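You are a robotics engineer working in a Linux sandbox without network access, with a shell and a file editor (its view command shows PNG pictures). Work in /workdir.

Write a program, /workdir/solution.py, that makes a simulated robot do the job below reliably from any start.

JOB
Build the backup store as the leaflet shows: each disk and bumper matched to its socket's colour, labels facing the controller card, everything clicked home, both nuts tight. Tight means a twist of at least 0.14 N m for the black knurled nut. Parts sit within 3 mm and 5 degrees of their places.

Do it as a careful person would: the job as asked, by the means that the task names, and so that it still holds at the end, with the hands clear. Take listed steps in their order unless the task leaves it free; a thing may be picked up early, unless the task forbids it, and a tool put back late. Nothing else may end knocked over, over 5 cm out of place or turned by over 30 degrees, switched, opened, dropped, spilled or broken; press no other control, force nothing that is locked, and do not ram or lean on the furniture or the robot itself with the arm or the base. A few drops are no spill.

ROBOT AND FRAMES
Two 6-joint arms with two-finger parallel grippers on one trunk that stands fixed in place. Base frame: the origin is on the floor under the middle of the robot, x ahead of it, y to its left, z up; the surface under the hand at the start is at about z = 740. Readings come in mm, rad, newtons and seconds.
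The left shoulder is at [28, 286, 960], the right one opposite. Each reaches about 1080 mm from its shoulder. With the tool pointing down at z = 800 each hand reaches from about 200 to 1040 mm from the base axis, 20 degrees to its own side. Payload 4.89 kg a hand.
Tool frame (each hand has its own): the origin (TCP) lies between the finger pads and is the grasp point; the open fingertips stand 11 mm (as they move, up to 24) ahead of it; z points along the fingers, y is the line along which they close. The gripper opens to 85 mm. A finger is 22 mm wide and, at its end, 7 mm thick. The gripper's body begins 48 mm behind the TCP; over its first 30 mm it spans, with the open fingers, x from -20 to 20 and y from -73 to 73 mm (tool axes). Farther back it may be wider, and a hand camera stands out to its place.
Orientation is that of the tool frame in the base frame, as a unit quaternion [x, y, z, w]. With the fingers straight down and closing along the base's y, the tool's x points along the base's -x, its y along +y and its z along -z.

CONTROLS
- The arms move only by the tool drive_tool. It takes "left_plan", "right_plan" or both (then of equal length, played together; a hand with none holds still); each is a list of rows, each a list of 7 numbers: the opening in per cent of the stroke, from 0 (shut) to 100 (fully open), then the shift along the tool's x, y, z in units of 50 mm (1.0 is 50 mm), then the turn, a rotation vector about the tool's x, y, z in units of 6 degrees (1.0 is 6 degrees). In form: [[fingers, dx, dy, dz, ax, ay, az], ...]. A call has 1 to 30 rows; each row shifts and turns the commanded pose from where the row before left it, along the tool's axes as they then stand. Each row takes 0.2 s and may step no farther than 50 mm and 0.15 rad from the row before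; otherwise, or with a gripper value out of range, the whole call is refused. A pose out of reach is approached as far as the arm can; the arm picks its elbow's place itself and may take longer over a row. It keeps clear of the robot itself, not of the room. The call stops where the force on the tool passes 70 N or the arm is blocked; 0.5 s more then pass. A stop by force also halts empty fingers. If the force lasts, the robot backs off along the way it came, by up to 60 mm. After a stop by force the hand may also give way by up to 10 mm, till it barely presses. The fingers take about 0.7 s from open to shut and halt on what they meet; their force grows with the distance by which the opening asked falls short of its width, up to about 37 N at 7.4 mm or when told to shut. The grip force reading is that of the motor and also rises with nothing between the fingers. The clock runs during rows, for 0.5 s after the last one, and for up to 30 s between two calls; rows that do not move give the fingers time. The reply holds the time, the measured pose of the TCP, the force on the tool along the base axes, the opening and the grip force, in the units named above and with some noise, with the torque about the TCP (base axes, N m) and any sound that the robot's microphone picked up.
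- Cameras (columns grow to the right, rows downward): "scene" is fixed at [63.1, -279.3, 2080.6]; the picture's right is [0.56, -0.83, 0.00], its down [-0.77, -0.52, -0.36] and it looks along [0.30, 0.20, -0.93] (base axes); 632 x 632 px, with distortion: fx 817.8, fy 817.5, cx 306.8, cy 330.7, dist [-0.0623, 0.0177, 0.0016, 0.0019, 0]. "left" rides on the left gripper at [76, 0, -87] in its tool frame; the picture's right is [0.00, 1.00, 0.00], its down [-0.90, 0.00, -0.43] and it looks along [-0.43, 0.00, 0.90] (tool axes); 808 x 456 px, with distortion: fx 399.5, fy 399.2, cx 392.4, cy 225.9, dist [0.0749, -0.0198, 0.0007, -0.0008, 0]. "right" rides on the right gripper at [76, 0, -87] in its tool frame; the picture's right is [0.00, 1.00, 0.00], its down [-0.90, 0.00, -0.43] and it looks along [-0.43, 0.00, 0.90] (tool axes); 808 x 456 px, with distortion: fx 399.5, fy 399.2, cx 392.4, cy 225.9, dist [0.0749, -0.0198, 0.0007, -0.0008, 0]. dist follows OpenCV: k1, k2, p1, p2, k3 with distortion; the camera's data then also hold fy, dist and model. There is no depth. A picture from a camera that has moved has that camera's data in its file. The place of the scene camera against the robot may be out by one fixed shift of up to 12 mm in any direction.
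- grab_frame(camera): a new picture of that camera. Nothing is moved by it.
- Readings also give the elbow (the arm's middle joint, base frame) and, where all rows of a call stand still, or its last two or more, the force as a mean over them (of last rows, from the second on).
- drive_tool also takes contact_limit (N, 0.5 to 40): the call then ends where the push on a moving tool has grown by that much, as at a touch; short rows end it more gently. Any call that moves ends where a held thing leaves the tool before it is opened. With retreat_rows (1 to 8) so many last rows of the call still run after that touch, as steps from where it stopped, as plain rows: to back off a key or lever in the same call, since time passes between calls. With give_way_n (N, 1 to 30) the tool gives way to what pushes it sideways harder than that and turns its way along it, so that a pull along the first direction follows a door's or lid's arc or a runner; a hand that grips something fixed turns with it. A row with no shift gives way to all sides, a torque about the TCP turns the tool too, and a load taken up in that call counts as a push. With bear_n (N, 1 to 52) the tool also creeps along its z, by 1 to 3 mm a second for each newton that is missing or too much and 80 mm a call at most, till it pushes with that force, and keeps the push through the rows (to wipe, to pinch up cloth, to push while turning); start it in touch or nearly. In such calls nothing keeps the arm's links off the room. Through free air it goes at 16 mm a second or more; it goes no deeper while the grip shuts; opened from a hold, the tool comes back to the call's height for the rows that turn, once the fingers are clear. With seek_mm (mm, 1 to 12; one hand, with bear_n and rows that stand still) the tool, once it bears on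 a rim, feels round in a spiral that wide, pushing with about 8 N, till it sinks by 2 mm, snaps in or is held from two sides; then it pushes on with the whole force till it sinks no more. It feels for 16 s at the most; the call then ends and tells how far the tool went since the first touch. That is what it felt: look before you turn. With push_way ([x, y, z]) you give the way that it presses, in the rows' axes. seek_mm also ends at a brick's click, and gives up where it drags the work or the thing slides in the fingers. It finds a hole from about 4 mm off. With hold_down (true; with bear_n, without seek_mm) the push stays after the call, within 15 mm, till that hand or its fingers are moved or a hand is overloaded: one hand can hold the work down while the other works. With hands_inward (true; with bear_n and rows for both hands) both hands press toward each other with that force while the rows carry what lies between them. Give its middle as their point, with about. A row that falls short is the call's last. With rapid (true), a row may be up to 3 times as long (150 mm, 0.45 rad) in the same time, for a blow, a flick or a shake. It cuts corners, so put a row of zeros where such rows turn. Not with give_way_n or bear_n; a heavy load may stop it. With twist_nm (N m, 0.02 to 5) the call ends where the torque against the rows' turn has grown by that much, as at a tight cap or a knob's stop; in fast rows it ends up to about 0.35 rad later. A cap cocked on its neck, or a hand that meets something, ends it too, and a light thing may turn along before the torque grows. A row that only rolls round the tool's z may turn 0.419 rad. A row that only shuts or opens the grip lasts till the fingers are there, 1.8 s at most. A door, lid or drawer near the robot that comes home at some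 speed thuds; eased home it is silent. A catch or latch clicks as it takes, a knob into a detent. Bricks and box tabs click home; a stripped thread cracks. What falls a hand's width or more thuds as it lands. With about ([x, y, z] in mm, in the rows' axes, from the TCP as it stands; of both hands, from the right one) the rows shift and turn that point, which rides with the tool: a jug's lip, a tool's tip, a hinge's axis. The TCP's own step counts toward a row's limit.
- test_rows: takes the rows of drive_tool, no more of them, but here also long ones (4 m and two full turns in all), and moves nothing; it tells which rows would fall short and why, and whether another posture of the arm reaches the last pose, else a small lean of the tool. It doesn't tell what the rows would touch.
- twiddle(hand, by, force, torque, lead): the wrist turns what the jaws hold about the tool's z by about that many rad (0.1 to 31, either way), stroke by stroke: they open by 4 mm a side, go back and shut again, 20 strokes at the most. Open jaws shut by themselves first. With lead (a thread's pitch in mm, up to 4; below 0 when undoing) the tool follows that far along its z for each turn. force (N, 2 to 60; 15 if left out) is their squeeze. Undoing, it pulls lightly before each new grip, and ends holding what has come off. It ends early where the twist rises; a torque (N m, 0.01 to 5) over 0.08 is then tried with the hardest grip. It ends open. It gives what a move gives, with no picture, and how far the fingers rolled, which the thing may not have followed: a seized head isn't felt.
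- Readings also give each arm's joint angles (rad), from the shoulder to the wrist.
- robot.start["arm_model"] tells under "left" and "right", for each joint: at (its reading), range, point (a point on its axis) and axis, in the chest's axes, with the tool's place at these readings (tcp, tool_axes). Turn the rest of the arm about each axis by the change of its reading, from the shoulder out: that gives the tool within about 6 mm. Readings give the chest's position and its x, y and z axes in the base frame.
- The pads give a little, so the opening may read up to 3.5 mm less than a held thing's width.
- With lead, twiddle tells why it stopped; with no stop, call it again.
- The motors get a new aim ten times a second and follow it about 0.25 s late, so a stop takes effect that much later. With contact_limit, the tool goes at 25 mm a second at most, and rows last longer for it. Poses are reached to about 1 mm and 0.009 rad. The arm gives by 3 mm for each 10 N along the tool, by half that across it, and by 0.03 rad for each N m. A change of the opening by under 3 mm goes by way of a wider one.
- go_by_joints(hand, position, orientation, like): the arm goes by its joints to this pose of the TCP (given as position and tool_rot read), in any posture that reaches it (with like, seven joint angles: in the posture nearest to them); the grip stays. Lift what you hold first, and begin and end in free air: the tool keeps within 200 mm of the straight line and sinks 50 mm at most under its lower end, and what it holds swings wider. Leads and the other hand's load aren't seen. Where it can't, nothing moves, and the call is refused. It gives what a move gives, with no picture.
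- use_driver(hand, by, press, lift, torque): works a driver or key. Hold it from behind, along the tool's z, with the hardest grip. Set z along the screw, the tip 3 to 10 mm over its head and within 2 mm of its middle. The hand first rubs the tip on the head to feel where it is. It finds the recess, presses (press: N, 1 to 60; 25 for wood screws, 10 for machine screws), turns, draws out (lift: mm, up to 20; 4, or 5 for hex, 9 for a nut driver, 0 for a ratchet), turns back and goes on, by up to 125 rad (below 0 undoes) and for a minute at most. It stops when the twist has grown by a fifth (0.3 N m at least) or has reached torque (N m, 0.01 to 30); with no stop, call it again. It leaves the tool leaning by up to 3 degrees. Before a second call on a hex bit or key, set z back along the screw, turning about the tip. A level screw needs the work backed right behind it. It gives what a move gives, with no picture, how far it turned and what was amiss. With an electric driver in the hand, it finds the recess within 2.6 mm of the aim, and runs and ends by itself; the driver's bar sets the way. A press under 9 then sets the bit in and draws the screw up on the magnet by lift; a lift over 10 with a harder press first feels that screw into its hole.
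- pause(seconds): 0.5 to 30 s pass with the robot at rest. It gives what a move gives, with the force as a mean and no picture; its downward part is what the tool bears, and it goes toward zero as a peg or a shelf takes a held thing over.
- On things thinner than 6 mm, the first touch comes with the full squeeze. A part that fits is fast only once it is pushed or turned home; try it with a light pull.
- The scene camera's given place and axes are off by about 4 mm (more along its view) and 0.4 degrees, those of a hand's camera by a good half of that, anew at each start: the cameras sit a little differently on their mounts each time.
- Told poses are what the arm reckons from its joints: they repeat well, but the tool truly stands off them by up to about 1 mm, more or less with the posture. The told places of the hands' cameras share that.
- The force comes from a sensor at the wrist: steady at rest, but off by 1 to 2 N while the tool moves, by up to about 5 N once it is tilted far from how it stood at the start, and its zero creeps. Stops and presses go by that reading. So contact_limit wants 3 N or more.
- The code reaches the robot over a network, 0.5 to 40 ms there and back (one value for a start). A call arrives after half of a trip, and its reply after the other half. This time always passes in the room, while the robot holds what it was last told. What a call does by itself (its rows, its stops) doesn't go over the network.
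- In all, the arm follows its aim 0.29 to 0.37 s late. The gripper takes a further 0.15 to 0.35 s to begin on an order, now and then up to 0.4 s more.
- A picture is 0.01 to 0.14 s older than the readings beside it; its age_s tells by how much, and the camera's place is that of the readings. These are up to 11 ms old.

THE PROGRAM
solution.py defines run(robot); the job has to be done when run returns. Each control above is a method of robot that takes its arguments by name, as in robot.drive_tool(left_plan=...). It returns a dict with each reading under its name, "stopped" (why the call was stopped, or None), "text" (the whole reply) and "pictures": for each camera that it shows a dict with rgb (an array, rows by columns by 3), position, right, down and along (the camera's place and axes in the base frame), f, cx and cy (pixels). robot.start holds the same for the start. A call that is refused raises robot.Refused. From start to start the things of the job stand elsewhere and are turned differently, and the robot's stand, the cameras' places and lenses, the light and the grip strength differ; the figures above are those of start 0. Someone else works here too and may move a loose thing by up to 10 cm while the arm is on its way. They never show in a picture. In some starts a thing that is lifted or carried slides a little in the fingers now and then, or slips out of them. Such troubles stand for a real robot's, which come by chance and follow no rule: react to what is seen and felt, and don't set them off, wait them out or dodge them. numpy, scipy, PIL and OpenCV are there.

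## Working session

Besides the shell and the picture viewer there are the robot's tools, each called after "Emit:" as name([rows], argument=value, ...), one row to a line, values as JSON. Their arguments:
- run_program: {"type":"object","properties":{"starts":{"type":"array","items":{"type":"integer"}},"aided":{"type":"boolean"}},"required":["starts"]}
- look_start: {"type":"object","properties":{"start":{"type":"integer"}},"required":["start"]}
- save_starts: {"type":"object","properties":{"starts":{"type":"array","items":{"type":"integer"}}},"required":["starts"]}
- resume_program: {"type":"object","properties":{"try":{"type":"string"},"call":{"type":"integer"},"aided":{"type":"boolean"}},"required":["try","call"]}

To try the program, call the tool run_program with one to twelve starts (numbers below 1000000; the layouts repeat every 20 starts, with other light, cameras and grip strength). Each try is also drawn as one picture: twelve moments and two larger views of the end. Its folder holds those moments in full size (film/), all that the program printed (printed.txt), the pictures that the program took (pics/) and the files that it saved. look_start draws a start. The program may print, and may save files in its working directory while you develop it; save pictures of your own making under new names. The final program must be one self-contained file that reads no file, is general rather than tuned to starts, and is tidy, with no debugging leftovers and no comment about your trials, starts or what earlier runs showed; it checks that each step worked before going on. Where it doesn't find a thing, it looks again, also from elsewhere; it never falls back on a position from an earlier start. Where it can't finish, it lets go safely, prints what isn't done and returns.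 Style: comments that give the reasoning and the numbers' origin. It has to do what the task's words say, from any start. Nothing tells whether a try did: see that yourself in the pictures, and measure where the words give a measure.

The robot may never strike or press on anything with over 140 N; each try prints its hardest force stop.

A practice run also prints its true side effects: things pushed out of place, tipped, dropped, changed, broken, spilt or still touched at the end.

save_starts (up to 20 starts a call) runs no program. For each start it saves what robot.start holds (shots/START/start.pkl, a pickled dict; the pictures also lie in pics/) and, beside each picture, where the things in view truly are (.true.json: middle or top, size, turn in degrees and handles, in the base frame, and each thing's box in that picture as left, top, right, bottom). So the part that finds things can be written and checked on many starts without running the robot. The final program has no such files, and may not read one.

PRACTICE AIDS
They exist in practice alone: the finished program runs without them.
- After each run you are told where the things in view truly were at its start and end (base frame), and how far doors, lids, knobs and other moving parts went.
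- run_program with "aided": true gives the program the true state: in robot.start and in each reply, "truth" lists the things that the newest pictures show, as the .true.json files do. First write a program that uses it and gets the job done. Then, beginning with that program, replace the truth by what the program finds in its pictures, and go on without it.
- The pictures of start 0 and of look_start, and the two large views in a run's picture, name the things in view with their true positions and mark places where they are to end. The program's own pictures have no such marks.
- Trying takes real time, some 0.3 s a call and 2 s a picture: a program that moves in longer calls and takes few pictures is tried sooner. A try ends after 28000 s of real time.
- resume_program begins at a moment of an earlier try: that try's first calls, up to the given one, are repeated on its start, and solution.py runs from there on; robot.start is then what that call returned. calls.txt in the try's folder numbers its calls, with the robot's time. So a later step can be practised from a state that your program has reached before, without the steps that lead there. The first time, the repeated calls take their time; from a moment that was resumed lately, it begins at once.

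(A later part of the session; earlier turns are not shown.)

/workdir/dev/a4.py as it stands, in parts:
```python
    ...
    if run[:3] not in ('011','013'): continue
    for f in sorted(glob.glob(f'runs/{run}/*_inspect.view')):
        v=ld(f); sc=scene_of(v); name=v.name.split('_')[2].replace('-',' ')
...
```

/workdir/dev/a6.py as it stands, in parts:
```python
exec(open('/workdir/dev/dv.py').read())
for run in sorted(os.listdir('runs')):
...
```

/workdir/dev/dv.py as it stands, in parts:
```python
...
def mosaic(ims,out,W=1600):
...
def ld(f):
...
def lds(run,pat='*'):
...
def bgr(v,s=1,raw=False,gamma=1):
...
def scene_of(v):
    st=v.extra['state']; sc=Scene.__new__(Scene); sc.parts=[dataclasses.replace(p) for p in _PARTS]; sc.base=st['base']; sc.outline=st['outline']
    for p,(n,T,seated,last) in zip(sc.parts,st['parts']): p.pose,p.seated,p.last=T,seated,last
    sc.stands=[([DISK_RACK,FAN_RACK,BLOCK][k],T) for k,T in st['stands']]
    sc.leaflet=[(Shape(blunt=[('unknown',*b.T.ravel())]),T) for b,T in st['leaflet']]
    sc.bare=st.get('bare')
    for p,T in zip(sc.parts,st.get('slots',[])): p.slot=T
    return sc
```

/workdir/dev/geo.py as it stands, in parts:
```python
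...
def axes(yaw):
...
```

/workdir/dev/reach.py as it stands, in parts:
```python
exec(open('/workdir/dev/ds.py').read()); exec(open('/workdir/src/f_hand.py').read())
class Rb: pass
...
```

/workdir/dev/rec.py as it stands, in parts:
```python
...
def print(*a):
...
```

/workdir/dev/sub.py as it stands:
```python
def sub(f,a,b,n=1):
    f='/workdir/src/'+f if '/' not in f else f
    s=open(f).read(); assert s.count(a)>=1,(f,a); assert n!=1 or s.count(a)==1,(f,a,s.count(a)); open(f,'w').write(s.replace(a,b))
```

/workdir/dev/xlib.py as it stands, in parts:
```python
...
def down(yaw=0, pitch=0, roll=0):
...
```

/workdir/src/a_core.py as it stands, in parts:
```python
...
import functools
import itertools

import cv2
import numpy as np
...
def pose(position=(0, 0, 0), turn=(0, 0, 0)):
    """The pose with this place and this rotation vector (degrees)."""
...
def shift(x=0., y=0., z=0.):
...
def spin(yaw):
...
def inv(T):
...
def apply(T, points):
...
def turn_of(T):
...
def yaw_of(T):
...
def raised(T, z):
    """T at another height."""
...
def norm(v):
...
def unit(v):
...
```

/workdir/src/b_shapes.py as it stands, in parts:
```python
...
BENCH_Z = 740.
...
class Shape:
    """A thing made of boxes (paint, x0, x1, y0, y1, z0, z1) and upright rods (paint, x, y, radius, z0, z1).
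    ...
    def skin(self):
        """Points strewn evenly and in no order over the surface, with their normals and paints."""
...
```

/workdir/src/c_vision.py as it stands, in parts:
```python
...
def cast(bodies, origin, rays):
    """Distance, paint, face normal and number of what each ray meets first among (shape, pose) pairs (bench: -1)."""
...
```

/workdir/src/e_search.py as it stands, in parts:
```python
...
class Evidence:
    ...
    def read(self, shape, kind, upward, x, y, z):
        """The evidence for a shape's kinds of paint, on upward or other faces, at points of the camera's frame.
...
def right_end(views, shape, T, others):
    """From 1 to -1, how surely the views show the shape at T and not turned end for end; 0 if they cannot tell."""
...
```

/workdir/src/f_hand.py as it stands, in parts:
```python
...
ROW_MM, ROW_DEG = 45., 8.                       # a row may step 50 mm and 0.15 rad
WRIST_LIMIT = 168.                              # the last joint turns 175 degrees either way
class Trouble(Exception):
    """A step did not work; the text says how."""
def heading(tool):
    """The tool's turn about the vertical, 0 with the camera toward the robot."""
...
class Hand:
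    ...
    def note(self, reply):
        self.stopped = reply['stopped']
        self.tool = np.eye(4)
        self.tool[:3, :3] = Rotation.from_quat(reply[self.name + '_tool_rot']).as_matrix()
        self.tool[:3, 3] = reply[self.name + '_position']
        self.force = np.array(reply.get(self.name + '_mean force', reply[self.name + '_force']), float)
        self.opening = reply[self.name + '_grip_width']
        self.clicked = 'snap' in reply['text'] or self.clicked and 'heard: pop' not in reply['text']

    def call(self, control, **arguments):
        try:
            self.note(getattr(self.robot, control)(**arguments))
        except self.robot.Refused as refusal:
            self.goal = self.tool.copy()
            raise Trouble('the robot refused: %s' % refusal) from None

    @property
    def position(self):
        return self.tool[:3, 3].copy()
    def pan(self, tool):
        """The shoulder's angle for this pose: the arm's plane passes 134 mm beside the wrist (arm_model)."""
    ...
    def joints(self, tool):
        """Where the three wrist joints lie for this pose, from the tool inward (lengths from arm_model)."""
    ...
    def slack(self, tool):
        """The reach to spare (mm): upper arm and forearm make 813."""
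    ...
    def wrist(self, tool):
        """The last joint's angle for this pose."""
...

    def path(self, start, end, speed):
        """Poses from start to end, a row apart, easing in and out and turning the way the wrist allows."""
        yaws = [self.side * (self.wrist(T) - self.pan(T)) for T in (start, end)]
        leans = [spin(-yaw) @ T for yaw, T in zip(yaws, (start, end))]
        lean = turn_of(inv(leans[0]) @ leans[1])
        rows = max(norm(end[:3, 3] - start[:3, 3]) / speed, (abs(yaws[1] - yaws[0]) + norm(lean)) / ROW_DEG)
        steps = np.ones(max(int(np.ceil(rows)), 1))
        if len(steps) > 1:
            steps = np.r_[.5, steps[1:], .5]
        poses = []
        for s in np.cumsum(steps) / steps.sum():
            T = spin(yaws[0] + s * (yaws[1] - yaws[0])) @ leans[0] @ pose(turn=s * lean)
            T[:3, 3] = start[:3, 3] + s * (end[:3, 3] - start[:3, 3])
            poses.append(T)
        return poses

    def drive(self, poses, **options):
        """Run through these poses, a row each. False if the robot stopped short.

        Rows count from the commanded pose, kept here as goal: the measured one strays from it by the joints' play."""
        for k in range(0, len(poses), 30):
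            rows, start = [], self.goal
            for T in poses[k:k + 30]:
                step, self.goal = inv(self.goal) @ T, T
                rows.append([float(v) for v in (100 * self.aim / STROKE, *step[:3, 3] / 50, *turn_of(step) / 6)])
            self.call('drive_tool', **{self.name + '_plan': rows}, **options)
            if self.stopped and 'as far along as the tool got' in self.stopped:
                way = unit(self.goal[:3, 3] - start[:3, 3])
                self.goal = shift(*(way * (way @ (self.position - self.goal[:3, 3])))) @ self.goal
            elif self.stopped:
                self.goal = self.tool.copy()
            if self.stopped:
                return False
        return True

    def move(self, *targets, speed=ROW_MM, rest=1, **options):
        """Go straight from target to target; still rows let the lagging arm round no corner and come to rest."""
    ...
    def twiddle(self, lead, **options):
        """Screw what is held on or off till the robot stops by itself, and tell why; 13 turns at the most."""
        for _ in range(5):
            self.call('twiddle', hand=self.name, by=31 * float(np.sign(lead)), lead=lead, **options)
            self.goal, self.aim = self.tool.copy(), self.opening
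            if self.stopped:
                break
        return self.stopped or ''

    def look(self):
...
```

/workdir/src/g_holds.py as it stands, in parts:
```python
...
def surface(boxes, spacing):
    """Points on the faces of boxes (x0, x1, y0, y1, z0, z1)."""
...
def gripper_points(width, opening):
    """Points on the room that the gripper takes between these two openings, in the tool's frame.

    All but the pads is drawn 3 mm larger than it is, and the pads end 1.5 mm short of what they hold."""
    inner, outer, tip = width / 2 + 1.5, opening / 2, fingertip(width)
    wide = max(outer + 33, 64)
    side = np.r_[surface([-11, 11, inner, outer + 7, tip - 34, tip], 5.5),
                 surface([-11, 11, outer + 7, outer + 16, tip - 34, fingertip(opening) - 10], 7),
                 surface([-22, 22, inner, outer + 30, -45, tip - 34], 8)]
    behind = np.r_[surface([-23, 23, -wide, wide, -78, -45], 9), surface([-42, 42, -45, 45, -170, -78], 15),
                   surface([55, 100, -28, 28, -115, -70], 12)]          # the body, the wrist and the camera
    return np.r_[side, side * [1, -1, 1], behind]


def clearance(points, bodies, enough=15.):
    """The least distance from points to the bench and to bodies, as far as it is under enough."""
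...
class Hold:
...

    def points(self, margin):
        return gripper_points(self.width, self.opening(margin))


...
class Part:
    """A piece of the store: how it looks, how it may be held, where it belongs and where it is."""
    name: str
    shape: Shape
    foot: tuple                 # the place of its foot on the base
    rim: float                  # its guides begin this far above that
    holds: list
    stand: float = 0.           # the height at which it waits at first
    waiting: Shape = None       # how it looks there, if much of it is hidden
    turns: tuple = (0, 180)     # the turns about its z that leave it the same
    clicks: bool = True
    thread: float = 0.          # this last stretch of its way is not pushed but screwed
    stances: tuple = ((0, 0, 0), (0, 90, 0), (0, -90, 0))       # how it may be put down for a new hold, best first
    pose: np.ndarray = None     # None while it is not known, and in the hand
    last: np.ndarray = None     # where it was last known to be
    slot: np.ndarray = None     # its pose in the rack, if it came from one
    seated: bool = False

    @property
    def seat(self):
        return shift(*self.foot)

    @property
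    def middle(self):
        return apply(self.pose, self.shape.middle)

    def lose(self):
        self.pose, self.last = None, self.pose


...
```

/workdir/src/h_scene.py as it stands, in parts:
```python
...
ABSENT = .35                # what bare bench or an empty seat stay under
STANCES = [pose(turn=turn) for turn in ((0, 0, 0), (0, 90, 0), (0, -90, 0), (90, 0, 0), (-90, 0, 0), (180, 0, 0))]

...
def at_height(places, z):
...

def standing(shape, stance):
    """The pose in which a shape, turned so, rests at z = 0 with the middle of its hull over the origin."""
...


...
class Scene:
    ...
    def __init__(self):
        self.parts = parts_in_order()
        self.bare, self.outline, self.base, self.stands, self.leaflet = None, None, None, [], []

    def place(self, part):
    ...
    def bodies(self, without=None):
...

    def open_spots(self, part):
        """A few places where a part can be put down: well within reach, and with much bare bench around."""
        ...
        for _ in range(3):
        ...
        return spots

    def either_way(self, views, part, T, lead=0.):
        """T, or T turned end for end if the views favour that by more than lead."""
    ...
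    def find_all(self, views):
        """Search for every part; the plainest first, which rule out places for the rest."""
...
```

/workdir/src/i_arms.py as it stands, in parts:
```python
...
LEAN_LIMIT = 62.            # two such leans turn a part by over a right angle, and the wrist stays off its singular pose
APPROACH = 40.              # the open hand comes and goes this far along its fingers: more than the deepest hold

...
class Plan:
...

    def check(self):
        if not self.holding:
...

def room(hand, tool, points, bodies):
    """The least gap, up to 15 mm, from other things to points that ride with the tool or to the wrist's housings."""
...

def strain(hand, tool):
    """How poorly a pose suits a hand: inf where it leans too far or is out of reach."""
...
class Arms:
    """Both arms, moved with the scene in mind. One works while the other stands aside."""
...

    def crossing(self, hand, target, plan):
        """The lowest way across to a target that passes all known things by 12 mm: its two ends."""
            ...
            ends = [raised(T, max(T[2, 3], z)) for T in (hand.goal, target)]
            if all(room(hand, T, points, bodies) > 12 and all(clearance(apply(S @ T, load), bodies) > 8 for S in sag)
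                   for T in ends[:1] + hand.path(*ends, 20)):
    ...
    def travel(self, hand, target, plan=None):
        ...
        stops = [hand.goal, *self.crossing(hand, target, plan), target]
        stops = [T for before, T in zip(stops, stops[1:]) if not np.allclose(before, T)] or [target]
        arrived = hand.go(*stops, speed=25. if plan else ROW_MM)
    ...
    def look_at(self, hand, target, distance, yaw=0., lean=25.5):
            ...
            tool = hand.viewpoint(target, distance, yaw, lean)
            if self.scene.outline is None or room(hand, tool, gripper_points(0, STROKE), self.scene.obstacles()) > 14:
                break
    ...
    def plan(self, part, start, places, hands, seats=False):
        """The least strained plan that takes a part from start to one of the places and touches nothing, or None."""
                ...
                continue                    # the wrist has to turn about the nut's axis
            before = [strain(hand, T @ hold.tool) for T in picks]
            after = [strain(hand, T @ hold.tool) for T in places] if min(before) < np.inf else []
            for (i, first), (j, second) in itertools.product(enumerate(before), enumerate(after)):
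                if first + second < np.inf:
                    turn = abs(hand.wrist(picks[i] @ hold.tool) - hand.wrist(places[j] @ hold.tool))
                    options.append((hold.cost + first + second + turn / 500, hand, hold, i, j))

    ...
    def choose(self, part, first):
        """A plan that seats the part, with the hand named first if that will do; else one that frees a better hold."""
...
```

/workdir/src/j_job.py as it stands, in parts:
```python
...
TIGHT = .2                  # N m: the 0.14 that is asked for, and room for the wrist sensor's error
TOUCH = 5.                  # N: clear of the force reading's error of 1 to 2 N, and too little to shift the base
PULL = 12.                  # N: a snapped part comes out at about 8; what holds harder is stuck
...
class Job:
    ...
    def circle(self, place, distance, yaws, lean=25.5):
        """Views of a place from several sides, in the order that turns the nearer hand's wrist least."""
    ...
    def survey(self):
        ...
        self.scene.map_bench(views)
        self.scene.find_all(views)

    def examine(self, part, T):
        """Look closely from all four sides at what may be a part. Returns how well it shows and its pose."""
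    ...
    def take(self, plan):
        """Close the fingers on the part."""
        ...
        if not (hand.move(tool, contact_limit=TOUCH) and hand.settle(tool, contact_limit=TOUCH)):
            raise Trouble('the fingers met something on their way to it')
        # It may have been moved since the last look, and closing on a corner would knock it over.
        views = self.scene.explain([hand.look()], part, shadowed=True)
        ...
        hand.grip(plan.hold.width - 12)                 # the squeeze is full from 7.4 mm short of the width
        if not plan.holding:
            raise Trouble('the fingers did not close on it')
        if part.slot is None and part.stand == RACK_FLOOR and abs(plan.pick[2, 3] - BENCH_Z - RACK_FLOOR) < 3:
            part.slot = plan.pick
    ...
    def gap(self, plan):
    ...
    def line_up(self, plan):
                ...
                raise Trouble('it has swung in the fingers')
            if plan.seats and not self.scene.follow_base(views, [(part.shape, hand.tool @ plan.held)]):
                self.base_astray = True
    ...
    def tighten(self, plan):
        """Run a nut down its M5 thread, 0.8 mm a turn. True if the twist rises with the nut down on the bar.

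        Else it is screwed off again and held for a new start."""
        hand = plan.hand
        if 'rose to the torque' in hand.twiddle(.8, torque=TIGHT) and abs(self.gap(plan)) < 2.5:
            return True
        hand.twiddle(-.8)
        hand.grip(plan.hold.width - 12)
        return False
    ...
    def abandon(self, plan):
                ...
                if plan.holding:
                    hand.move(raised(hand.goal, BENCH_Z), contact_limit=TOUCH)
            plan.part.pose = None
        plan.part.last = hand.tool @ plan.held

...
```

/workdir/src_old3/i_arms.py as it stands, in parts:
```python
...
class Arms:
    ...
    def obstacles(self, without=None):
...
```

```bash
cd /workdir; python3 - <<'E'
exec(open('/workdir/dev/sub.py').read())
sub('j_job.py','''            if plan.seats and not self.scene.follow_base''','''            if plan.seats and len(part.turns) == 1 and right_end(views, part.shape, hand.tool @ plan.held, []) < -.2:
                plan.turn_round()
                raise Trouble('it is held the wrong way round')
            if plan.seats and not self.scene.follow_base''')
sub('i_arms.py','''    def check(self):''','''    def turn_round(self):
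        """The part has proved to be the other way round."""
        self.hold = dataclasses.replace(self.hold, tool=spin(180) @ self.hold.tool)
        self.pick, self.gripped, self.held = (T @ spin(180) for T in (self.pick, self.gripped, self.held))

    def check(self):''')
E
cat > dev/d1.py <<'E'
exec(open('/workdir/dev/dv.py').read())
ims=[]
for run in sorted(os.listdir('runs')):
    if run[:3] not in ('011','013'): continue
    v=ld(sorted(glob.glob(f'runs/{run}/*_inspect.view'))[0]); sc=scene_of(v); s,T=sc.leaflet[0]
    b=sc.bare if sc.bare is not None else sc.outline
    foot=T@pose(turn=(0,-25,0)); o=apply(inv(foot),at_height(b,BENCH_Z))
    print(run[4:],'base',sc.base[:2,3].round(),'%.0f'%yaw_of(sc.base),'foot',foot[:2,3].round(),'%.0f'%yaw_of(foot),'slab y',s.bounds[:,1].round(),'bare x %.0f..%.0f y %.0f..%.0f'%(b[:,0].min(),b[:,0].max(),b[:,1].min(),b[:,1].max()))
    if sc.bare is not None and len(ims)<6:
        im=np.zeros((200,420,3),'u1'); px=lambda p:np.c_[(800-p[:,1])/4,(1050-p[:,0])/4].astype(int)
        for q in px(sc.bare): cv2.rectangle(im,tuple(q),tuple(q+1),(160,110,70),-1)
        for sh,S in sc.obstacles():
            cv2.polylines(im,[cv2.convexHull(px(apply(S,sh.corners)))],True,(0,255,255))
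        cv2.putText(im,run,(3,12),0,.45,(0,255,255)); ims.append(im)
mosaic(ims,'v/a.png',1260)
E
OMP_NUM_THREADS=1 python3 dev/d1.py; grep -n -m3 -B3 'forearm' runs/013_start20/log.txt | cut -c1-260 | head -12; ls runs/013_start20/film runs/013_start20/pics | head -30 | tr '\n' ' '
```

```text
start0 base [484. -30.] -89 foot [712. -30.] 0 slab y [-134.  290.] bare x 320..904 y -828..300
start2 base [470. -50.] -89 foot [705. -50.] -5 slab y [-214.  210.] bare x 320..880 y -844..300
start20 base [485. -30.] -89 foot [712. -30.] 0 slab y [-134.  290.] bare x 320..904 y -820..300
start21 base [ 453. -115.] -92 foot [ 640. -115.] 0 slab y [-121.  303.] bare x 264..912 y -900..252
start22 base [470. -50.] -89 foot [705. -50.] -6 slab y [-214.  209.] bare x 320..880 y -836..300
start23 base [443.  10.] -97 foot [667.  10.] 6 slab y [-306.  118.] bare x 264..920 y -780..348
start24 base [441.  -6.] -88 foot [673.  -6.] -3 slab y [-148.  276.] bare x 264..840 y -796..356
start25 base [649.  18.] -84 foot [853.  18.] -7 slab y [-204.  218.] bare x 464..1056 y -764..348
start26 base [549. -14.] -97 foot [756. -14.] 3 slab y [-280.  144.] bare x 368..1024 y -804..348
start28 base [795.  43.] -93 foot [1032.   43.] 0 slab y [-207.  217.] bare x 616..1192 y -748..404
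811-  look 110_r_nut_lineup call 643
812-HOLD nut MOVED (14.5,-0.1,8.4 / -0.0,-56.4,-0.0) 0.61 slid 0.64 swung 0.91 true -
813- 1409 r 481.5,83.0,968.3 h46 e0.2,-0.4,0.2/0.1,-0.2,-0.1 F-1,-0,-1 M0.03,-0.06,-0.03 w20.5 q35 
814: 1416 r 666.9,-445.7,842.3 h0 e2.4,-1.6,38.5/0.2,-2.3,0.3 F0,1,-1 M-0.03,0.09,0.02 w20.5 q34 the right forearm leant on something, up to 84 N | hardest press of base, trunk or arm so far: 84 N | stops so far: 1 | stopped in row 30 (right hand): the arm was
815: 1420 r 667.2,-445.8,763.1 h0 e0.4,-0.1,23.1/0.0,0.2,-0.0 F-0,1,2 M0.01,0.01,0.04 w20.5 q35 the right forearm leant on something, up to 63 N | hardest press of base, trunk or arm so far: 84 N | stops so far: 1 | stopped in row 4 (right hand): TOUCH
runs/013_start20/film: 00_0s.png 01_53s.png 02_129s.png 03_230s.png 04_362s.png 05_561s.png 06_814s.png 07_1003s.png 08_1393s.png 09_1866s.png 10_2324s.png 11_2904s.png  runs/013_start20/pics: 000_left.json 000_left.png 000_right.json 000_right.png 000_scene.json 000_scene.png 005_left.json 005_left.png 008_left.json 008_left.png 012_left.json 012_left.png 016_left.json 016_left.png 020_left.json 
```

View /workdir/v/a.png

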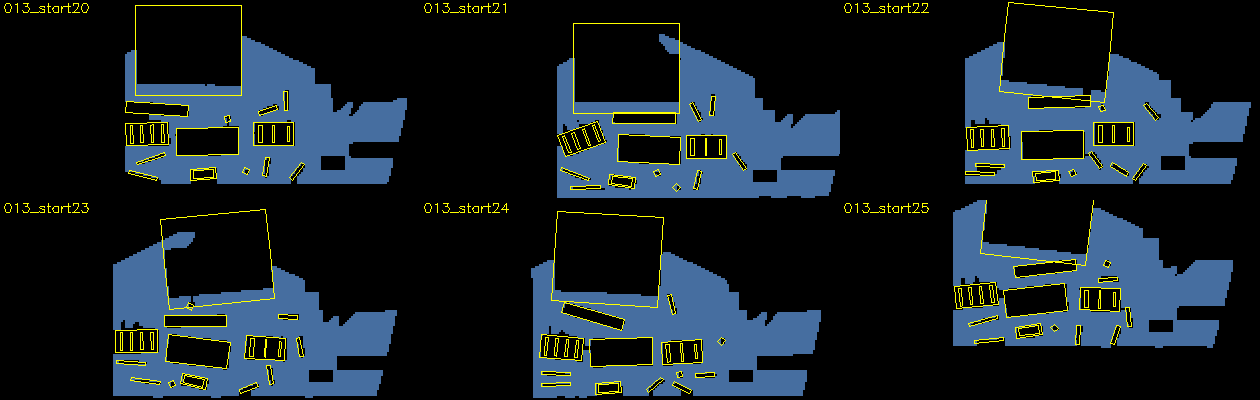

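```bash
cd /workdir; cat > dev/d2.py <<'E'
exec(open('/workdir/dev/dv.py').read())
ims=[cv2.resize(cv2.imread('runs/013_start20/film/08_1393s.png'),None,fx=.7,fy=.7,interpolation=cv2.INTER_AREA)]
vs=lds('013_start20','01[34]_*survey')
ims+=[bgr(v,.6) for v in vs]
mosaic(ims,'v/a.png',1100)
E
OMP_NUM_THREADS=1 python3 dev/d2.py
```

```text
(no output)
```

View /workdir/v/a.png

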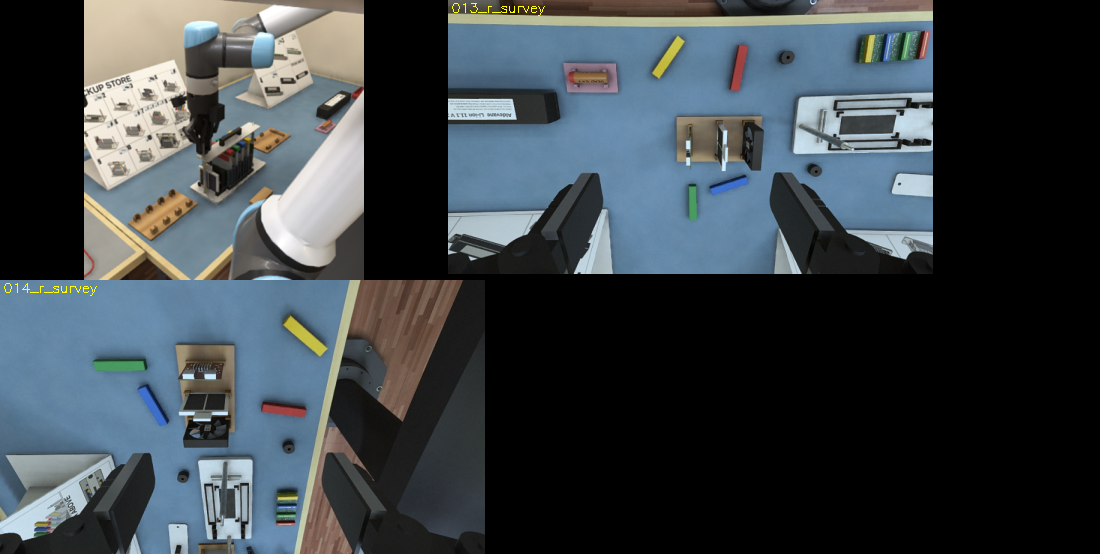

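```bash
cd /workdir; grep -h -B4 '^TIGHTEN' runs/013_start20/log.txt | cut -c1-330 | sed 's/hardest press.*far: [0-9]* |//' | head -16; grep -h '^TIGHTEN' runs/01*/log.txt | tr '\n' ';'; grep -n "def f\|twiddle" runs/013_start20/calls.txt | head -5 | cut -c1-200; python3 -c "import numpy, sys; print(numpy.__version__, sys.version)"
```

```text
 1271 r 479.9,83.1,907.0 h-175 e1.2,-0.8,1.9/-0.4,0.3,-130.9 F-0,-0,-0 M0.04,0.02,-0.02 w31.7 q0 fingers rolled: -14.853 | strokes: 7
 1334 r 480.4,83.5,908.9 h-175 e0.5,0.4,1.9/-0.8,0.1,0.0 F-0,-0,-1 M0.06,-0.02,-0.01 w31.7 q0 fingers rolled: -12.566 | strokes: 5
 1393 r 480.3,83.7,915.2 h-175 e-0.1,0.1,6.3/0.6,0.4,0.2 F-0,-0,-0 M0.03,-0.02,-0.02 w20.5 q35 fingers rolled: -12.566 | strokes: 5 | stopped: it has come off its thread and is still held
 1394 r 480.3,83.7,915.1 h-175 e-0.0,0.0,-0.1/0.0,0.0,0.0 F-0,-0,-1 M0.10,-0.07,-0.02 w20.5 q35 
TIGHTEN False gap 13.0
--
 1968 r 479.7,83.0,908.3 h-173 e1.2,-0.3,3.0/0.2,-1.2,-119.8 F0,0,-0 M-0.01,-0.02,-0.02 w32.8 q0  fingers rolled: -14.661 | strokes: 6
 2043 r 480.5,83.4,910.0 h-173 e0.8,0.4,1.7/-0.3,-0.1,-0.0 F0,0,-1 M-0.01,0.03,-0.02 w32.8 q0  fingers rolled: -15.708 | strokes: 6
 2088 r 480.2,83.6,915.9 h-173 e-0.3,0.2,5.9/-0.3,-0.1,0.1 F1,0,-1 M-0.02,0.10,-0.01 w22.0 q35  fingers rolled: -9.425 | strokes: 4 | stopped: it has come off its thread and is still held
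 2089 r 480.2,83.6,915.8 h-173 e0.0,0.0,-0.1/0.0,0.0,0.0 F1,0,-1 M0.01,0.14,-0.02 w22.0 q35 hardest press of base, trunk or arm so far: 84 N | stops so far: 1
TIGHTEN False gap 13.2
--
 2731 r 479.9,83.3,908.3 h-173 e0.2,0.1,3.3/0.0,-1.2,-139.9 F0,-0,-2 M0.00,0.08,-0.02 w31.7 q0  fingers rolled: -15.01 | strokes: 6
 2807 r 480.2,83.6,909.5 h-173 e0.3,0.3,1.2/-0.3,-0.2,-0.2 F1,0,-2 M-0.05,0.09,-0.03 w31.7 q0  fingers rolled: -15.708 | strokes: 6
 2851 r 480.5,83.9,915.3 h-173 e0.3,0.3,5.8/-0.1,-0.3,0.2 F0,0,-2 M-0.05,0.07,-0.03 w20.5 q35  fingers rolled: -9.425 | strokes: 4 | stopped: it has come off its thread and is still held
 2852 r 480.5,83.9,915.3 h-173 e0.0,0.0,0.0/0.0,0.0,0.0 F1,0,-2 M-0.01,0.07,-0.03 w20.5 q35 hardest press of base, trunk or arm so far: 84 N | stops so far: 2
TIGHTEN False gap 0.6;TIGHTEN False gap 13.0;TIGHTEN False gap 13.2;TIGHTEN False gap 12.9;TIGHTEN True gap 0.9;TIGHTEN True gap -1.8;TIGHTEN True gap 2.0;TIGHTEN True gap -1.5;TIGHTEN True gap -0.1;TIGHTEN True gap -1.4;630:630 1097.5 s twiddle
631:631 1159.4 s twiddle
632:632 1195.9 s twiddle
633:633 1271.4 s twiddle
634:634 1334.0 s twiddle
2.3.5 3.13.15 (main, Aug  5 2026, 12:25:43) [GCC 15.3.0]
```

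```bash
cd /workdir; python3 - <<'E'
exec(open('/workdir/dev/sub.py').read())
# ---- C: nut
sub('f_hand.py','''        """Screw what is held on or off till the robot stops by itself, and tell why; 13 turns at the most."""
        for _ in range(5):
            self.call('twiddle', hand=self.name, by=31 * float(np.sign(lead)), lead=lead, **options)
            self.goal, self.aim = self.tool.copy(), self.opening
            if self.stopped:
                break
        return self.stopped or ''
''','''        """Screw what is held on or off till the robot stops by itself, 13 turns at the most. Returns the turns made."""
        rolled = 0.
        for _ in range(5):
            reply = self.call('twiddle', hand=self.name, by=31 * float(np.sign(lead)), lead=lead, **options)
            rolled += sum(map(float, re.findall(r'fingers rolled: -?([\\d.]+)', reply['text'])))
            self.goal, self.aim = self.tool.copy(), self.opening
            if self.stopped:
                break
        return rolled / (2 * np.pi)
''')
sub('f_hand.py','''            self.note(getattr(self.robot, control)(**arguments))
''','''            reply = getattr(self.robot, control)(**arguments)
''')
sub('f_hand.py','''            raise Trouble('the robot refused: %s' % refusal) from None
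''','''            raise Trouble('the robot refused: %s' % refusal) from None
        self.note(reply)
        return reply
''')
sub('f_hand.py',"self.stopped = reply['stopped']","self.stopped = reply['stopped'] or ''")
sub('f_hand.py',"if self.stopped and 'as far along","if 'as far along")
sub('a_core.py',"import itertools\n","import itertools\nimport re\n")
sub('j_job.py','''        """Run a nut down its M5 thread, 0.8 mm a turn. True if the twist rises with the nut down on the bar.

        Else it is screwed off again and held for a new start."""
        hand = plan.hand
        if 'rose to the torque' in hand.twiddle(.8, torque=TIGHT) and abs(self.gap(plan)) < 2.5:
            return True
        hand.twiddle(-.8)
''','''        """Run a nut down its thread. True if the twist rises after most of that way: a cocked nut jams at once.

        Else it is screwed off again and held for a new start. The hand's height tells less than its turns do,
        as the fingers take a new grip at each stroke."""
        hand = plan.hand
        run_down = hand.twiddle(PITCH, torque=TIGHT) * PITCH > .7 * plan.part.thread
        if 'rose to the torque' in hand.stopped and (run_down or abs(self.gap(plan)) < 2):
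            return True
        hand.twiddle(-PITCH)
''')
sub('j_job.py',"TOUCH = 5. ","PITCH = .8                  # mm a turn: the posts' thread is M5\nTOUCH = 5. ")
# ---- path / between
sub('f_hand.py','''    def path(self, start, end, speed):
        """Poses from start to end, a row apart, easing in and out and turning the way the wrist allows."""
        yaws = [self.side * (self.wrist(T) - self.pan(T)) for T in (start, end)]
        leans = [spin(-yaw) @ T for yaw, T in zip(yaws, (start, end))]
        lean = turn_of(inv(leans[0]) @ leans[1])
        rows = max(norm(end[:3, 3] - start[:3, 3]) / speed, (abs(yaws[1] - yaws[0]) + norm(lean)) / ROW_DEG)
        steps = np.ones(max(int(np.ceil(rows)), 1))
        if len(steps) > 1:
            steps = np.r_[.5, steps[1:], .5]
        poses = []
        for s in np.cumsum(steps) / steps.sum():
            T = spin(yaws[0] + s * (yaws[1] - yaws[0])) @ leans[0] @ pose(turn=s * lean)
            T[:3, 3] = start[:3, 3] + s * (end[:3, 3] - start[:3, 3])
            poses.append(T)
        return poses
''','''    def between(self, start, end, shares):
        """The poses at these shares of the straight way from start to end, turning the way the wrist allows."""
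        yaws = [self.side * (self.wrist(T) - self.pan(T)) for T in (start, end)]
        leans = [spin(-yaw) @ T for yaw, T in zip(yaws, (start, end))]
        lean = turn_of(inv(leans[0]) @ leans[1])
        poses = [spin(yaws[0] + s * (yaws[1] - yaws[0])) @ leans[0] @ pose(turn=s * lean) for s in shares]
        for T, s in zip(poses, shares):
            T[:3, 3] = start[:3, 3] + s * (end[:3, 3] - start[:3, 3])
        return poses

    def path(self, start, end, speed):
        """Poses from start to end, a row apart, easing in and out."""
        turn = 100 * norm(turn_of(inv(start) @ self.between(start, end, [.01])[0]))
        steps = np.ones(max(int(np.ceil(max(norm(end[:3, 3] - start[:3, 3]) / speed, turn / ROW_DEG))), 1))
        if len(steps) > 1:
            steps = np.r_[.5, steps[1:], .5]
        return self.between(start, end, np.cumsum(steps) / steps.sum())
''')
# ---- B: gripper model
sub('g_holds.py','''    wide = max(outer + 33, 64)
''','''    wide = max(outer + 33, 64)
    link = [(x, outer + 35 + s * max(35 - outer, -2), tip - 48 - 47 * s) for x in (-14, 0, 14) for s in np.arange(0, 1, .15)]
''')
sub('g_holds.py',"surface([-22, 22, inner, outer + 30, -45, tip - 34], 8)]","surface([-22, 22, inner, outer + 30, -45, tip - 34], 8), link]")
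sub('g_holds.py','''    def points(self, margin):''','''    def resembles(self, other):
        return np.abs(np.sum(self.tool[:3, 1:3] * other.tool[:3, 1:3], 0)).min() > .95

    def points(self, margin):''')
sub('g_holds.py','''    seated: bool = False
''','''    blocked: tuple = ()         # the holds that the fingers could not get to where it lies now
    seated: bool = False
''')
sub('i_arms.py','''            before = [strain(hand, T @ hold.tool) for T in picks]
''','''            before = [strain(hand, T @ hold.tool) for T in picks]
            cost = hold.cost + 1.5 * sum(map(hold.resembles, part.blocked))
''')
sub('i_arms.py',"options.append((hold.cost + first","options.append((cost + first")
sub('j_job.py','''            raise Trouble('the fingers met something on their way to it')
''','''            part.blocked += plan.hold,
            raise Trouble('the fingers met something on their way to it')
''')
sub('j_job.py','''        if not plan.holding:
            raise Trouble('the fingers did not close on it')
''','''        part.blocked = () if plan.holding else part.blocked + (plan.hold,)
        if not plan.holding:
            raise Trouble('the fingers did not close on it')
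''')
# ---- D/E: backdrop, relief
sub('h_scene.py','''STANCES = [''','''CELL, CORNER, CELLS = 2., np.array([0., -1100.]), (750, 1100)       # the grid of the maps of the bench
STANCES = [''')
sub('h_scene.py','''def standing(shape, stance):''','''def cell_of(places):
    """The number of the map's cell that each place (x, y) lies in."""
    x, y = (np.clip((places[..., k] - CORNER[k]) / CELL, 0, CELLS[k] - 1).astype(np.int32) for k in (0, 1))
    return x * CELLS[1] + y


def widened(values, by):
    """A map with each cell raised to the highest value within this many mm."""
    return cv2.dilate(values, cv2.getStructuringElement(cv2.MORPH_ELLIPSE, (2 * int(by / CELL) + 1,) * 2))


def height_map(bodies):
    """The bodies' heights over the bench; their skins leave holes, which widening fills."""
    points = np.concatenate([apply(T, shape.skin[0]) for shape, T in bodies])
    heights = np.zeros(CELLS, np.float32)
    np.maximum.at(heights.ravel(), cell_of(points), np.float32(points[:, 2] - BENCH_Z))
    return heights


def standing(shape, stance):''')
sub('h_scene.py','''        self.bare, self.outline, self.base, self.stands, self.leaflet = None, None, None, [], []
''','''        self.bare = self.outline = self.base = self.ground = None
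        self.stands, self.leaflet, self.backdrop = [], [], []
''')
s=open('/workdir/src/h_scene.py').read()
a=s.index("    def open_spots"); b=s.index("    def either_way")
s=s[:a]+'''    def map_ground(self):
        """The heights of what is not part of the job, once the parts are known.

        Where no bare bench shows, something some 60 mm high may lie. Whatever ends the bench at the back may be
        another board like the leaflet, so that is taken to be, strip by strip: the backdrop."""
        x, y = self.bare.T
        slab, T = self.leaflet[0]
        right, left = apply(T, [(0, side, 0) for side in slab.bounds[:, 1]])[:, 1]
        strips = np.r_[np.arange(right - 50, -1100, -50), np.arange(left, 1100, 50)]
        feet = [max(x[(y >= strip) & (y < strip + 50)].max(initial=0), T[0, 3] - 40) for strip in strips]
        sine, cosine = np.sin(np.radians(25)), np.cos(np.radians(25))
        boards = [('unknown', foot * cosine, foot * cosine + 200, strip, strip + 50, foot * sine - 100, foot * sine + 320)
                  for foot, strip in zip(feet, strips)]
        self.backdrop = [(Shape(blunt=boards), pose((0, 0, BENCH_Z), (0, 25, 0)))]
        places = np.stack(np.meshgrid(*[np.arange(2, count, 5) for count in CELLS], indexing='ij'), -1) * CELL + CORNER
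        sky = np.array([700., 0., 1e6])
        rays = unit(at_height(places.reshape(-1, 2), BENCH_Z) - sky)
        tall = sky[2] + cast(self.leaflet + self.backdrop, sky, rays)[0] * rays[:, 2] - BENCH_Z
        bare = np.zeros(CELLS, np.float32)
        bare.ravel()[cell_of(self.bare)] = 1
        unknown = (widened(bare, 12) == 0) & (widened(height_map(self.bodies()), 30) == 0)     # things cast shadows
        self.ground = np.maximum(cv2.resize(np.float32(tall).reshape(places.shape[:2]), CELLS[::-1]), 60 * unknown,
                                 dtype=np.float32)

    def relief(self, without=None):
        """The map of all heights over the bench, and one of how badly a part would land there (0: on open bench).

        Among tall things it may wedge (1); beyond the bench's edge it is lost (3)."""
        heights = np.maximum(self.ground, height_map(self.bodies(without)))
        risk = np.minimum(widened(heights, 6) / 60, 1)
        on_bench = np.zeros(CELLS, np.uint8)
        cv2.fillConvexPoly(on_bench, np.int32((self.outline - CORNER) / CELL)[:, ::-1], 1)
        return heights, cv2.blur(np.where(on_bench, risk, 3), (int(120 / CELL),) * 2)

    def open_spots(self, part):
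        """A few places where a part can be put down: well within reach, near the base, and with open bench around."""
        heights, risk = self.relief(part)
        places = self.bare[self.bare[:, 0] > 330]
        room = CELL * cv2.distanceTransform(np.uint8(widened(heights, 4) < 3), cv2.DIST_L2, 5).take(cell_of(places))
        merit = (np.minimum(room, 110) - 100 * risk.take(cell_of(places)) - norm(places - self.base[:2, 3]) / 12
                 - np.maximum(norm(np.abs(places) - (60, 420)) - 700, 0))       # from the nearer shoulder
        spots = []
        for _ in range(3):
            spots.append(shift(*places[merit.argmax()], BENCH_Z))
            merit[norm(places - places[merit.argmax()]) < 130] = -np.inf
        return spots

'''+s[b:]
open('/workdir/src/h_scene.py','w').write(s)
sub('j_job.py','''        self.scene.find_all(views)
''','''        self.scene.find_all(views)
        self.scene.map_ground()
''')
s=open('/workdir/src/i_arms.py').read()
a=s.index("def room("); b=s.index("def strain(")
s=s[:a]+'''def detours(T, radii):
    """A pose's place (x, y), then rings of places around it, along and between the tool's axes."""
    angles = np.radians(heading(T) + np.arange(0, 360, 45))
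    return T[:2, 3] + np.concatenate([[(0, 0)]] + [radius * np.c_[np.cos(angles), np.sin(angles)] for radius in radii])


def underside(points):
    """Of the points in each column 5 mm square, the lowest."""
    points = points[np.argsort(points[:, 2])]
    return np.float32(points[np.unique(np.round(points[:, :2] / 5) @ (1, 1000), return_index=True)[1]])


'''+s[b:]
a=s.index("    def crossing("); b=s.index("        stops = [T for before")
s=s[:a]+'''    def room(self, hand, tool, points, bodies):
        """The least gap, up to 15 mm, from other things to points that ride with the tool or to the wrist's housings."""
        return min(clearance(apply(tool, points), bodies),
                   clearance(hand.joints(tool), bodies + self.scene.backdrop, HOUSING + 15) - HOUSING)

    def swept(self, hand, tool, plan):
        """Points, from the TCP along the base's axes, that have to stay over the relief: each with room under it."""
        fingers = gripper_points(hand.opening // 1, max(hand.aim, hand.opening) // 1)
        housings = hand.joints(tool)[:, None] + HOUSING * unit(np.array(list(itertools.product((-1, 0, 1), repeat=3))))
        points = np.r_[apply(tool, fingers), housings.reshape(-1, 3)] - (0, 0, 10)
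        if plan:                                # a load may slide down in the fingers, by some 12 mm at a time
            load = np.r_[plan.part.shape.corners, plan.part.shape.skin[0][:1500]]
            points = np.r_[points, apply(tool @ plan.held, load) - (0, 0, 18)]
        return underside(points - tool[:3, 3])

    def route(self, hand, target, plan):
        """The stops on the way to a target: up, straight out, across while turning, straight in, and down.

        The empty hand goes directly. A load is carried as a careful person would: low, round things and not over
        them, and away from the bench's edge, so that it takes no harm should it fall."""
        start = hand.goal
        if self.scene.ground is None:
            return [raised(T, max(T[2, 3], 1100)) for T in (start, target)]            # over the leaflet's top
        heights, risk = self.scene.relief(plan and plan.part)
        # Things may have been moved unseen: a load clears low ones anywhere, the quicker empty hand tall ones too.
        heights = BENCH_Z + (np.maximum(widened(heights, 5), 20) if plan else np.maximum(widened(heights, 12), 100))
        sweeps = [self.swept(hand, T, plan) for T in hand.between(start, target, np.linspace(0, 1, 48))]

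        def leg(first, last, sweeps):
            """For legs between places: the least height of the TCP, the length and the mean risk."""
            places = [np.float32(first + s * (last - first)) for s in np.linspace(0, 1, len(sweeps))]
            needs = [np.max(heights.take(cell_of(at[..., None, :] + points[:, :2])) - points[:, 2], -1)
                     for at, points in zip(places, sweeps)]
            return np.max(needs, 0), norm(last - first), risk.take(cell_of(np.array(places))).mean(0)

        outs, ins = detours(start, (70, 140) if plan else ())[:, None], detours(target, (60, 110, 170) if plan else ())[None]
        legs = leg(start[:2, 3], outs, sweeps[:1] * 24), leg(outs, ins, sweeps), leg(ins, target[:2, 3], sweeps[-1:] * 24)
        (out, out_length, _), (across, _, _), (into, in_length, _) = legs
        # Each stop is as high as both its legs need, and the short legs slope by 45 degrees at most.
        second = np.maximum(np.maximum(out, across), start[2, 3] - out_length)
        third = np.maximum(np.maximum(across, into), target[2, 3] - in_length)
        levels = [start[2, 3], np.maximum(np.maximum(out, start[2, 3]), second - out_length), second, third,
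                  np.maximum(np.maximum(into, target[2, 3]), third - in_length), target[2, 3]]
        legs = [(0, 0, risk.take(cell_of(start[:2, 3]))), *legs, (0, 0, risk.take(cell_of(target[:2, 3])))]
        # Every 40 mm of fall counts as much as the way itself.
        cost = sum(np.hypot(length, b - a) * (2 + ((a + b) / 2 - across.min()) / 40 + 5 * mean_risk)
                   for a, b, (_, length, mean_risk) in zip(levels, levels[1:], legs))

        def stops(number):
            i, j = np.unravel_index(number, cost.shape)
            places = start[:2, 3], outs[i, 0], ins[0, j], target[:2, 3]
            return [shift(*np.r_[place, level[i, j]] - T[:3, 3]) @ T
                    for place, level, T in zip(places, levels[1:], (start, start, target, target))]

        return next((some for some in map(stops, np.argsort(cost, None))
                     if all(hand.slack(T) > 4 and abs(hand.wrist(T)) < WRIST_LIMIT + 3 for T in some[1:3])), stops(0))

    def travel(self, hand, target, plan=None):
        """Go to a target, touching nothing; with a plan, carrying its part."""
        stops = [hand.goal, *self.route(hand, target, plan), target]
'''+s[b:]
s=s.replace("self.scene.outline is None or room(hand","self.scene.ground is None or self.room(hand").replace("all(room(hand","all(self.room(hand")
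s=s.replace("APPROACH = 40. ","HOUSING = 65.               # each of the wrist's joints fits in a ball of this radius\nAPPROACH = 40. ")
open('/workdir/src/i_arms.py','w').write(s)
sub('j_job.py','''                    hand.move(raised(hand.goal, BENCH_Z), contact_limit=TOUCH)
            plan.part.pose = None
''','''                    hand.move(raised(hand.goal, BENCH_Z), contact_limit=TOUCH)
''')
sub('/workdir/dev/dv.py','''    sc.bare=st.get('bare')
''','''    sc.bare=st.get('bare'); sc.ground=None; sc.backdrop=[]
''')
E
cat dev/p1.py | head -30
```

```text
exec(open('/workdir/dev/ds.py').read())
import time
class FakeRobot:
    def __init__(s,i): s.start=pickle.load(open(f'/workdir/shots/{i}/start.pkl','rb'))
for run in RUNS9[int(sys.argv[1])::2]:
    vs,things,tr=load9(run); sc=Scene(); t0=time.time()
    vs=[v for v in vs if 'card' not in v.name and 'over' not in v.name]
    sc.base=pickle.load(open(f'runs/{run}/cal.pk','rb'))[0]; sc.map_bench(vs); sc.find_all(vs); out=[]
    for p in sc.parts:
        if p.pose is None: out.append(p.name+' NONE'); continue
        Ts=[t[2] for t in things if t[0]==p.name.replace('bar','top bar')]
        if Ts:
            d,a=min((norm(T[:2,3]-p.pose[:2,3]),min(abs(wrap(yaw_of(T)+t-yaw_of(p.pose))) for t in p.turns)) for T in Ts)
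            if d>2 or a>3: out.append(p.name+' ERR(%.0f,%.0f)'%(d,a))
    print(run,'survey %.0fs'%(time.time()-t0),out); del vs
    A=Arms(FakeRobot(int(run[9:])),sc); out=[]; t0=time.time()
    for p in sc.parts:
        if p.pose is None: continue
        try:
            pl=A.choose(p,A.hands); t=pl.pick@pl.hold.tool
            out.append('%s:%s%s w%.0f c%.1f l%.0f m%d'%(p.name[:2]+p.name[-1],pl.hand.name[0],'' if pl.seats else ' RELAY',pl.hold.width,pl.hold.cost,lean_of(t),pl.margin))
        except Trouble: out.append(p.name+' NONE')
        p.seated=True
    print('   %.0fs'%(time.time()-t0),' | '.join(out),flush=True)
```

```bash
cd /workdir; cat > dev/e1.py <<'E'
exec(open('/workdir/dev/dv.py').read())
import time
class FakeRobot:
    def __init__(s,i): s.start=pickle.load(open(f'/workdir/shots/{i%20}/start.pkl','rb'))
ims=[]
for run in sys.argv[1:]:
    v=ld(sorted(glob.glob(f'runs/{run}/*_inspect.view'))[0]); sc=scene_of(v); t0=time.time(); sc.map_ground(); t1=time.time()
    A=Arms(FakeRobot(int(run[9:])),sc); out=[]; h,risk=sc.relief()
    im=cv2.applyColorMap(np.uint8(np.clip(widened(h,3)*1.5,0,255)),cv2.COLORMAP_BONE); im[...,2]=np.maximum(im[...,2],np.uint8(np.clip(risk*50,0,255)))
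    px=lambda p:np.int32((np.array(p)[:,:2]-CORNER)/CELL)[:,::-1]
    for S in sc.open_spots(None): cv2.circle(im,tuple(px([S[:3,3]])[0].tolist()),30,(0,255,0))
    for k,p in enumerate(sc.parts):
        if p.pose is None: continue
        pl=A.choose(p,A.hands); hand=pl.hand; t=pl.pick@pl.hold.tool; p.pose=None
        hand.goal=shift(z=25)@t; hand.opening=pl.hold.width; hand.aim=pl.hold.width-12
        target=shift(z=pl.rim+30)@sc.base@pl.put@inv(pl.held); t2=time.time(); st=[hand.goal,*A.route(hand,target,pl),target]; dt=time.time()-t2
        load=apply(pl.held,np.r_[p.shape.corners,p.shape.skin[0][:400]]); bodies=sc.obstacles(p); c1=c2=99; top=0;L=0
        for a,b in zip(st,st[1:]):
            L+=norm(a[:3,3]-b[:3,3])
            for T in hand.path(a,b,8):
                c1=min(c1,A.room(hand,T,gripper_points(hand.opening//1,hand.opening//1),bodies)); c2=min(c2,clearance(apply(T,load),bodies))
        low=[apply(T,load)[:,2].min()-BENCH_Z for T in st[1:5]]
        out.append('%s%s:%s L%.0f z%s c%.0f,%.0f'%(p.name[:2]+p.name[-1],'' if pl.seats else '!',hand.name[0],L,'/'.join('%.0f'%z for z in low),c1,c2))
        cv2.polylines(im,[px([T[:3,3] for T in st])],False,[(0,255,255),(255,255,0),(255,0,255),(0,160,255)][k%4],1,cv2.LINE_AA)
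        p.seated=True
    print(run,'ground %.1f route %.1f'%(t1-t0,dt),' | '.join(out))
    x0=int((sc.base[0,3]-260)/2); ims.append(np.ascontiguousarray(im[x0:x0+320,200:800][::-1,::-1]))
mosaic(ims,'v/a.png',1200)
E
OMP_NUM_THREADS=1 python3 dev/e1.py 013_start20 013_start21 013_start25 013_start28
```

```text
013_start20 ground 0.3 route 0.2 bae:r L137 z38/38/38/47 c15,15 | wal:l L391 z38/38/40/47 c15,15 | wal:l L260 z38/38/42/47 c4,15 | fan:r L450 z38/38/43/54 c9,12 | fir:r L558 z38/38/85/85 c8,8 | cad:r L373 z38/38/39/51 c7,15 | yek:l L421 z38/38/92/104 c15,15 | blk:l L466 z38/44/92/104 c15,12 | grk:l L257 z38/40/100/104 c5,10 | rek:l L310 z38/118/118/104 c15,7 | yer:r L404 z38/103/145/153 c9,15 | blr:r L317 z38/99/148/153 c15,15 | grr:r L459 z38/38/148/153 c15,15 | rer:r L365 z65/148/148/153 c15,15 | bar:l L327 z38/54/165/177 c15,15 | nut:r L358 z38/103/165/177 c15,15 | nut:r L216 z109/109/165/177 c5,15
013_start21 ground 0.1 route 0.2 bae:r L172 z38/43/47/47 c15,15 | wal:l L421 z38/38/41/47 c7,15 | wal:l L304 z38/38/42/47 c15,15 | fan:r L439 z38/43/43/55 c9,12 | fir:r L517 z38/43/86/86 c9,8 | cad:r L340 z38/38/39/51 c7,15 | yek:r L452 z38/38/92/104 c15,15 | blk:l L459 z38/38/92/104 c13,15 | grk:l L268 z38/40/100/104 c15,10 | rek:l L316 z38/118/118/104 c15,11 | yer:r L463 z38/38/145/153 c9,15 | blr:r L348 z38/105/148/153 c15,15 | grr:r L325 z68/138/148/153 c15,15 | rer:r L337 z65/148/148/153 c15,15 | bar:r L253 z98/165/177/177 c15,15 | nut:r L414 z38/38/165/177 c15,15 | nut:r L267 z38/68/165/177 c7,15
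013_start25 ground 0.1 route 0.2 bae:l L135 z38/38/38/47 c15,15 | wal:l L356 z38/38/40/47 c15,15 | wal:l L252 z38/38/42/47 c15,15 | fan:r L461 z38/38/42/54 c9,12 | fir:r L537 z38/38/86/86 c9,8 | cad:r L362 z38/38/39/51 c7,15 | yek:l L421 z38/38/92/104 c15,15 | blk:l L467 z38/38/92/104 c12,14 | grk:l L255 z38/40/99/104 c6,12 | rek:l L361 z38/38/92/104 c15,15 | yer:r L266 z38/103/145/153 c9,15 | blr:r L464 z38/38/148/153 c15,15 | grr:r L371 z38/148/153/153 c15,15 | rer:r L471 z38/38/148/153 c15,15 | bar:r L242 z98/148/165/177 c15,15 | nut:l L327 z67/108/165/177 c15,15 | nut:r L281 z39/109/165/177 c15,15
013_start28 ground 0.2 route 0.2 bae:l L174 z38/43/43/47 c13,15 | wal:l L400 z38/38/41/47 c13,15 | wal:l L320 z38/38/42/47 c15,15 | fan:r L513 z38/38/43/55 c15,12 | fir:r L417 z38/100/100/100 c9,8 | cad:r L298 z38/56/56/51 c6,15 | yek:l L390 z38/44/92/104 c15,10 | blk:l L505 z38/90/92/104 c15,13 | grk:l L242 z76/100/100/104 c15,7 | rek:l L378 z38/38/92/104 c15,15 | yer:r L267 z38/107/145/153 c9,15 | blr:r L369 z38/110/148/153 c15,15 | grr:r L528 z38/39/148/153 c15,15 | rer:l L419 z38/39/148/153 c15,15 | bar:l L337 z38/62/165/177 c15,15 | nut:l L325 z38/68/165/177 c13,15 | nut:r L339 z38/109/165/177 c15,15
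```

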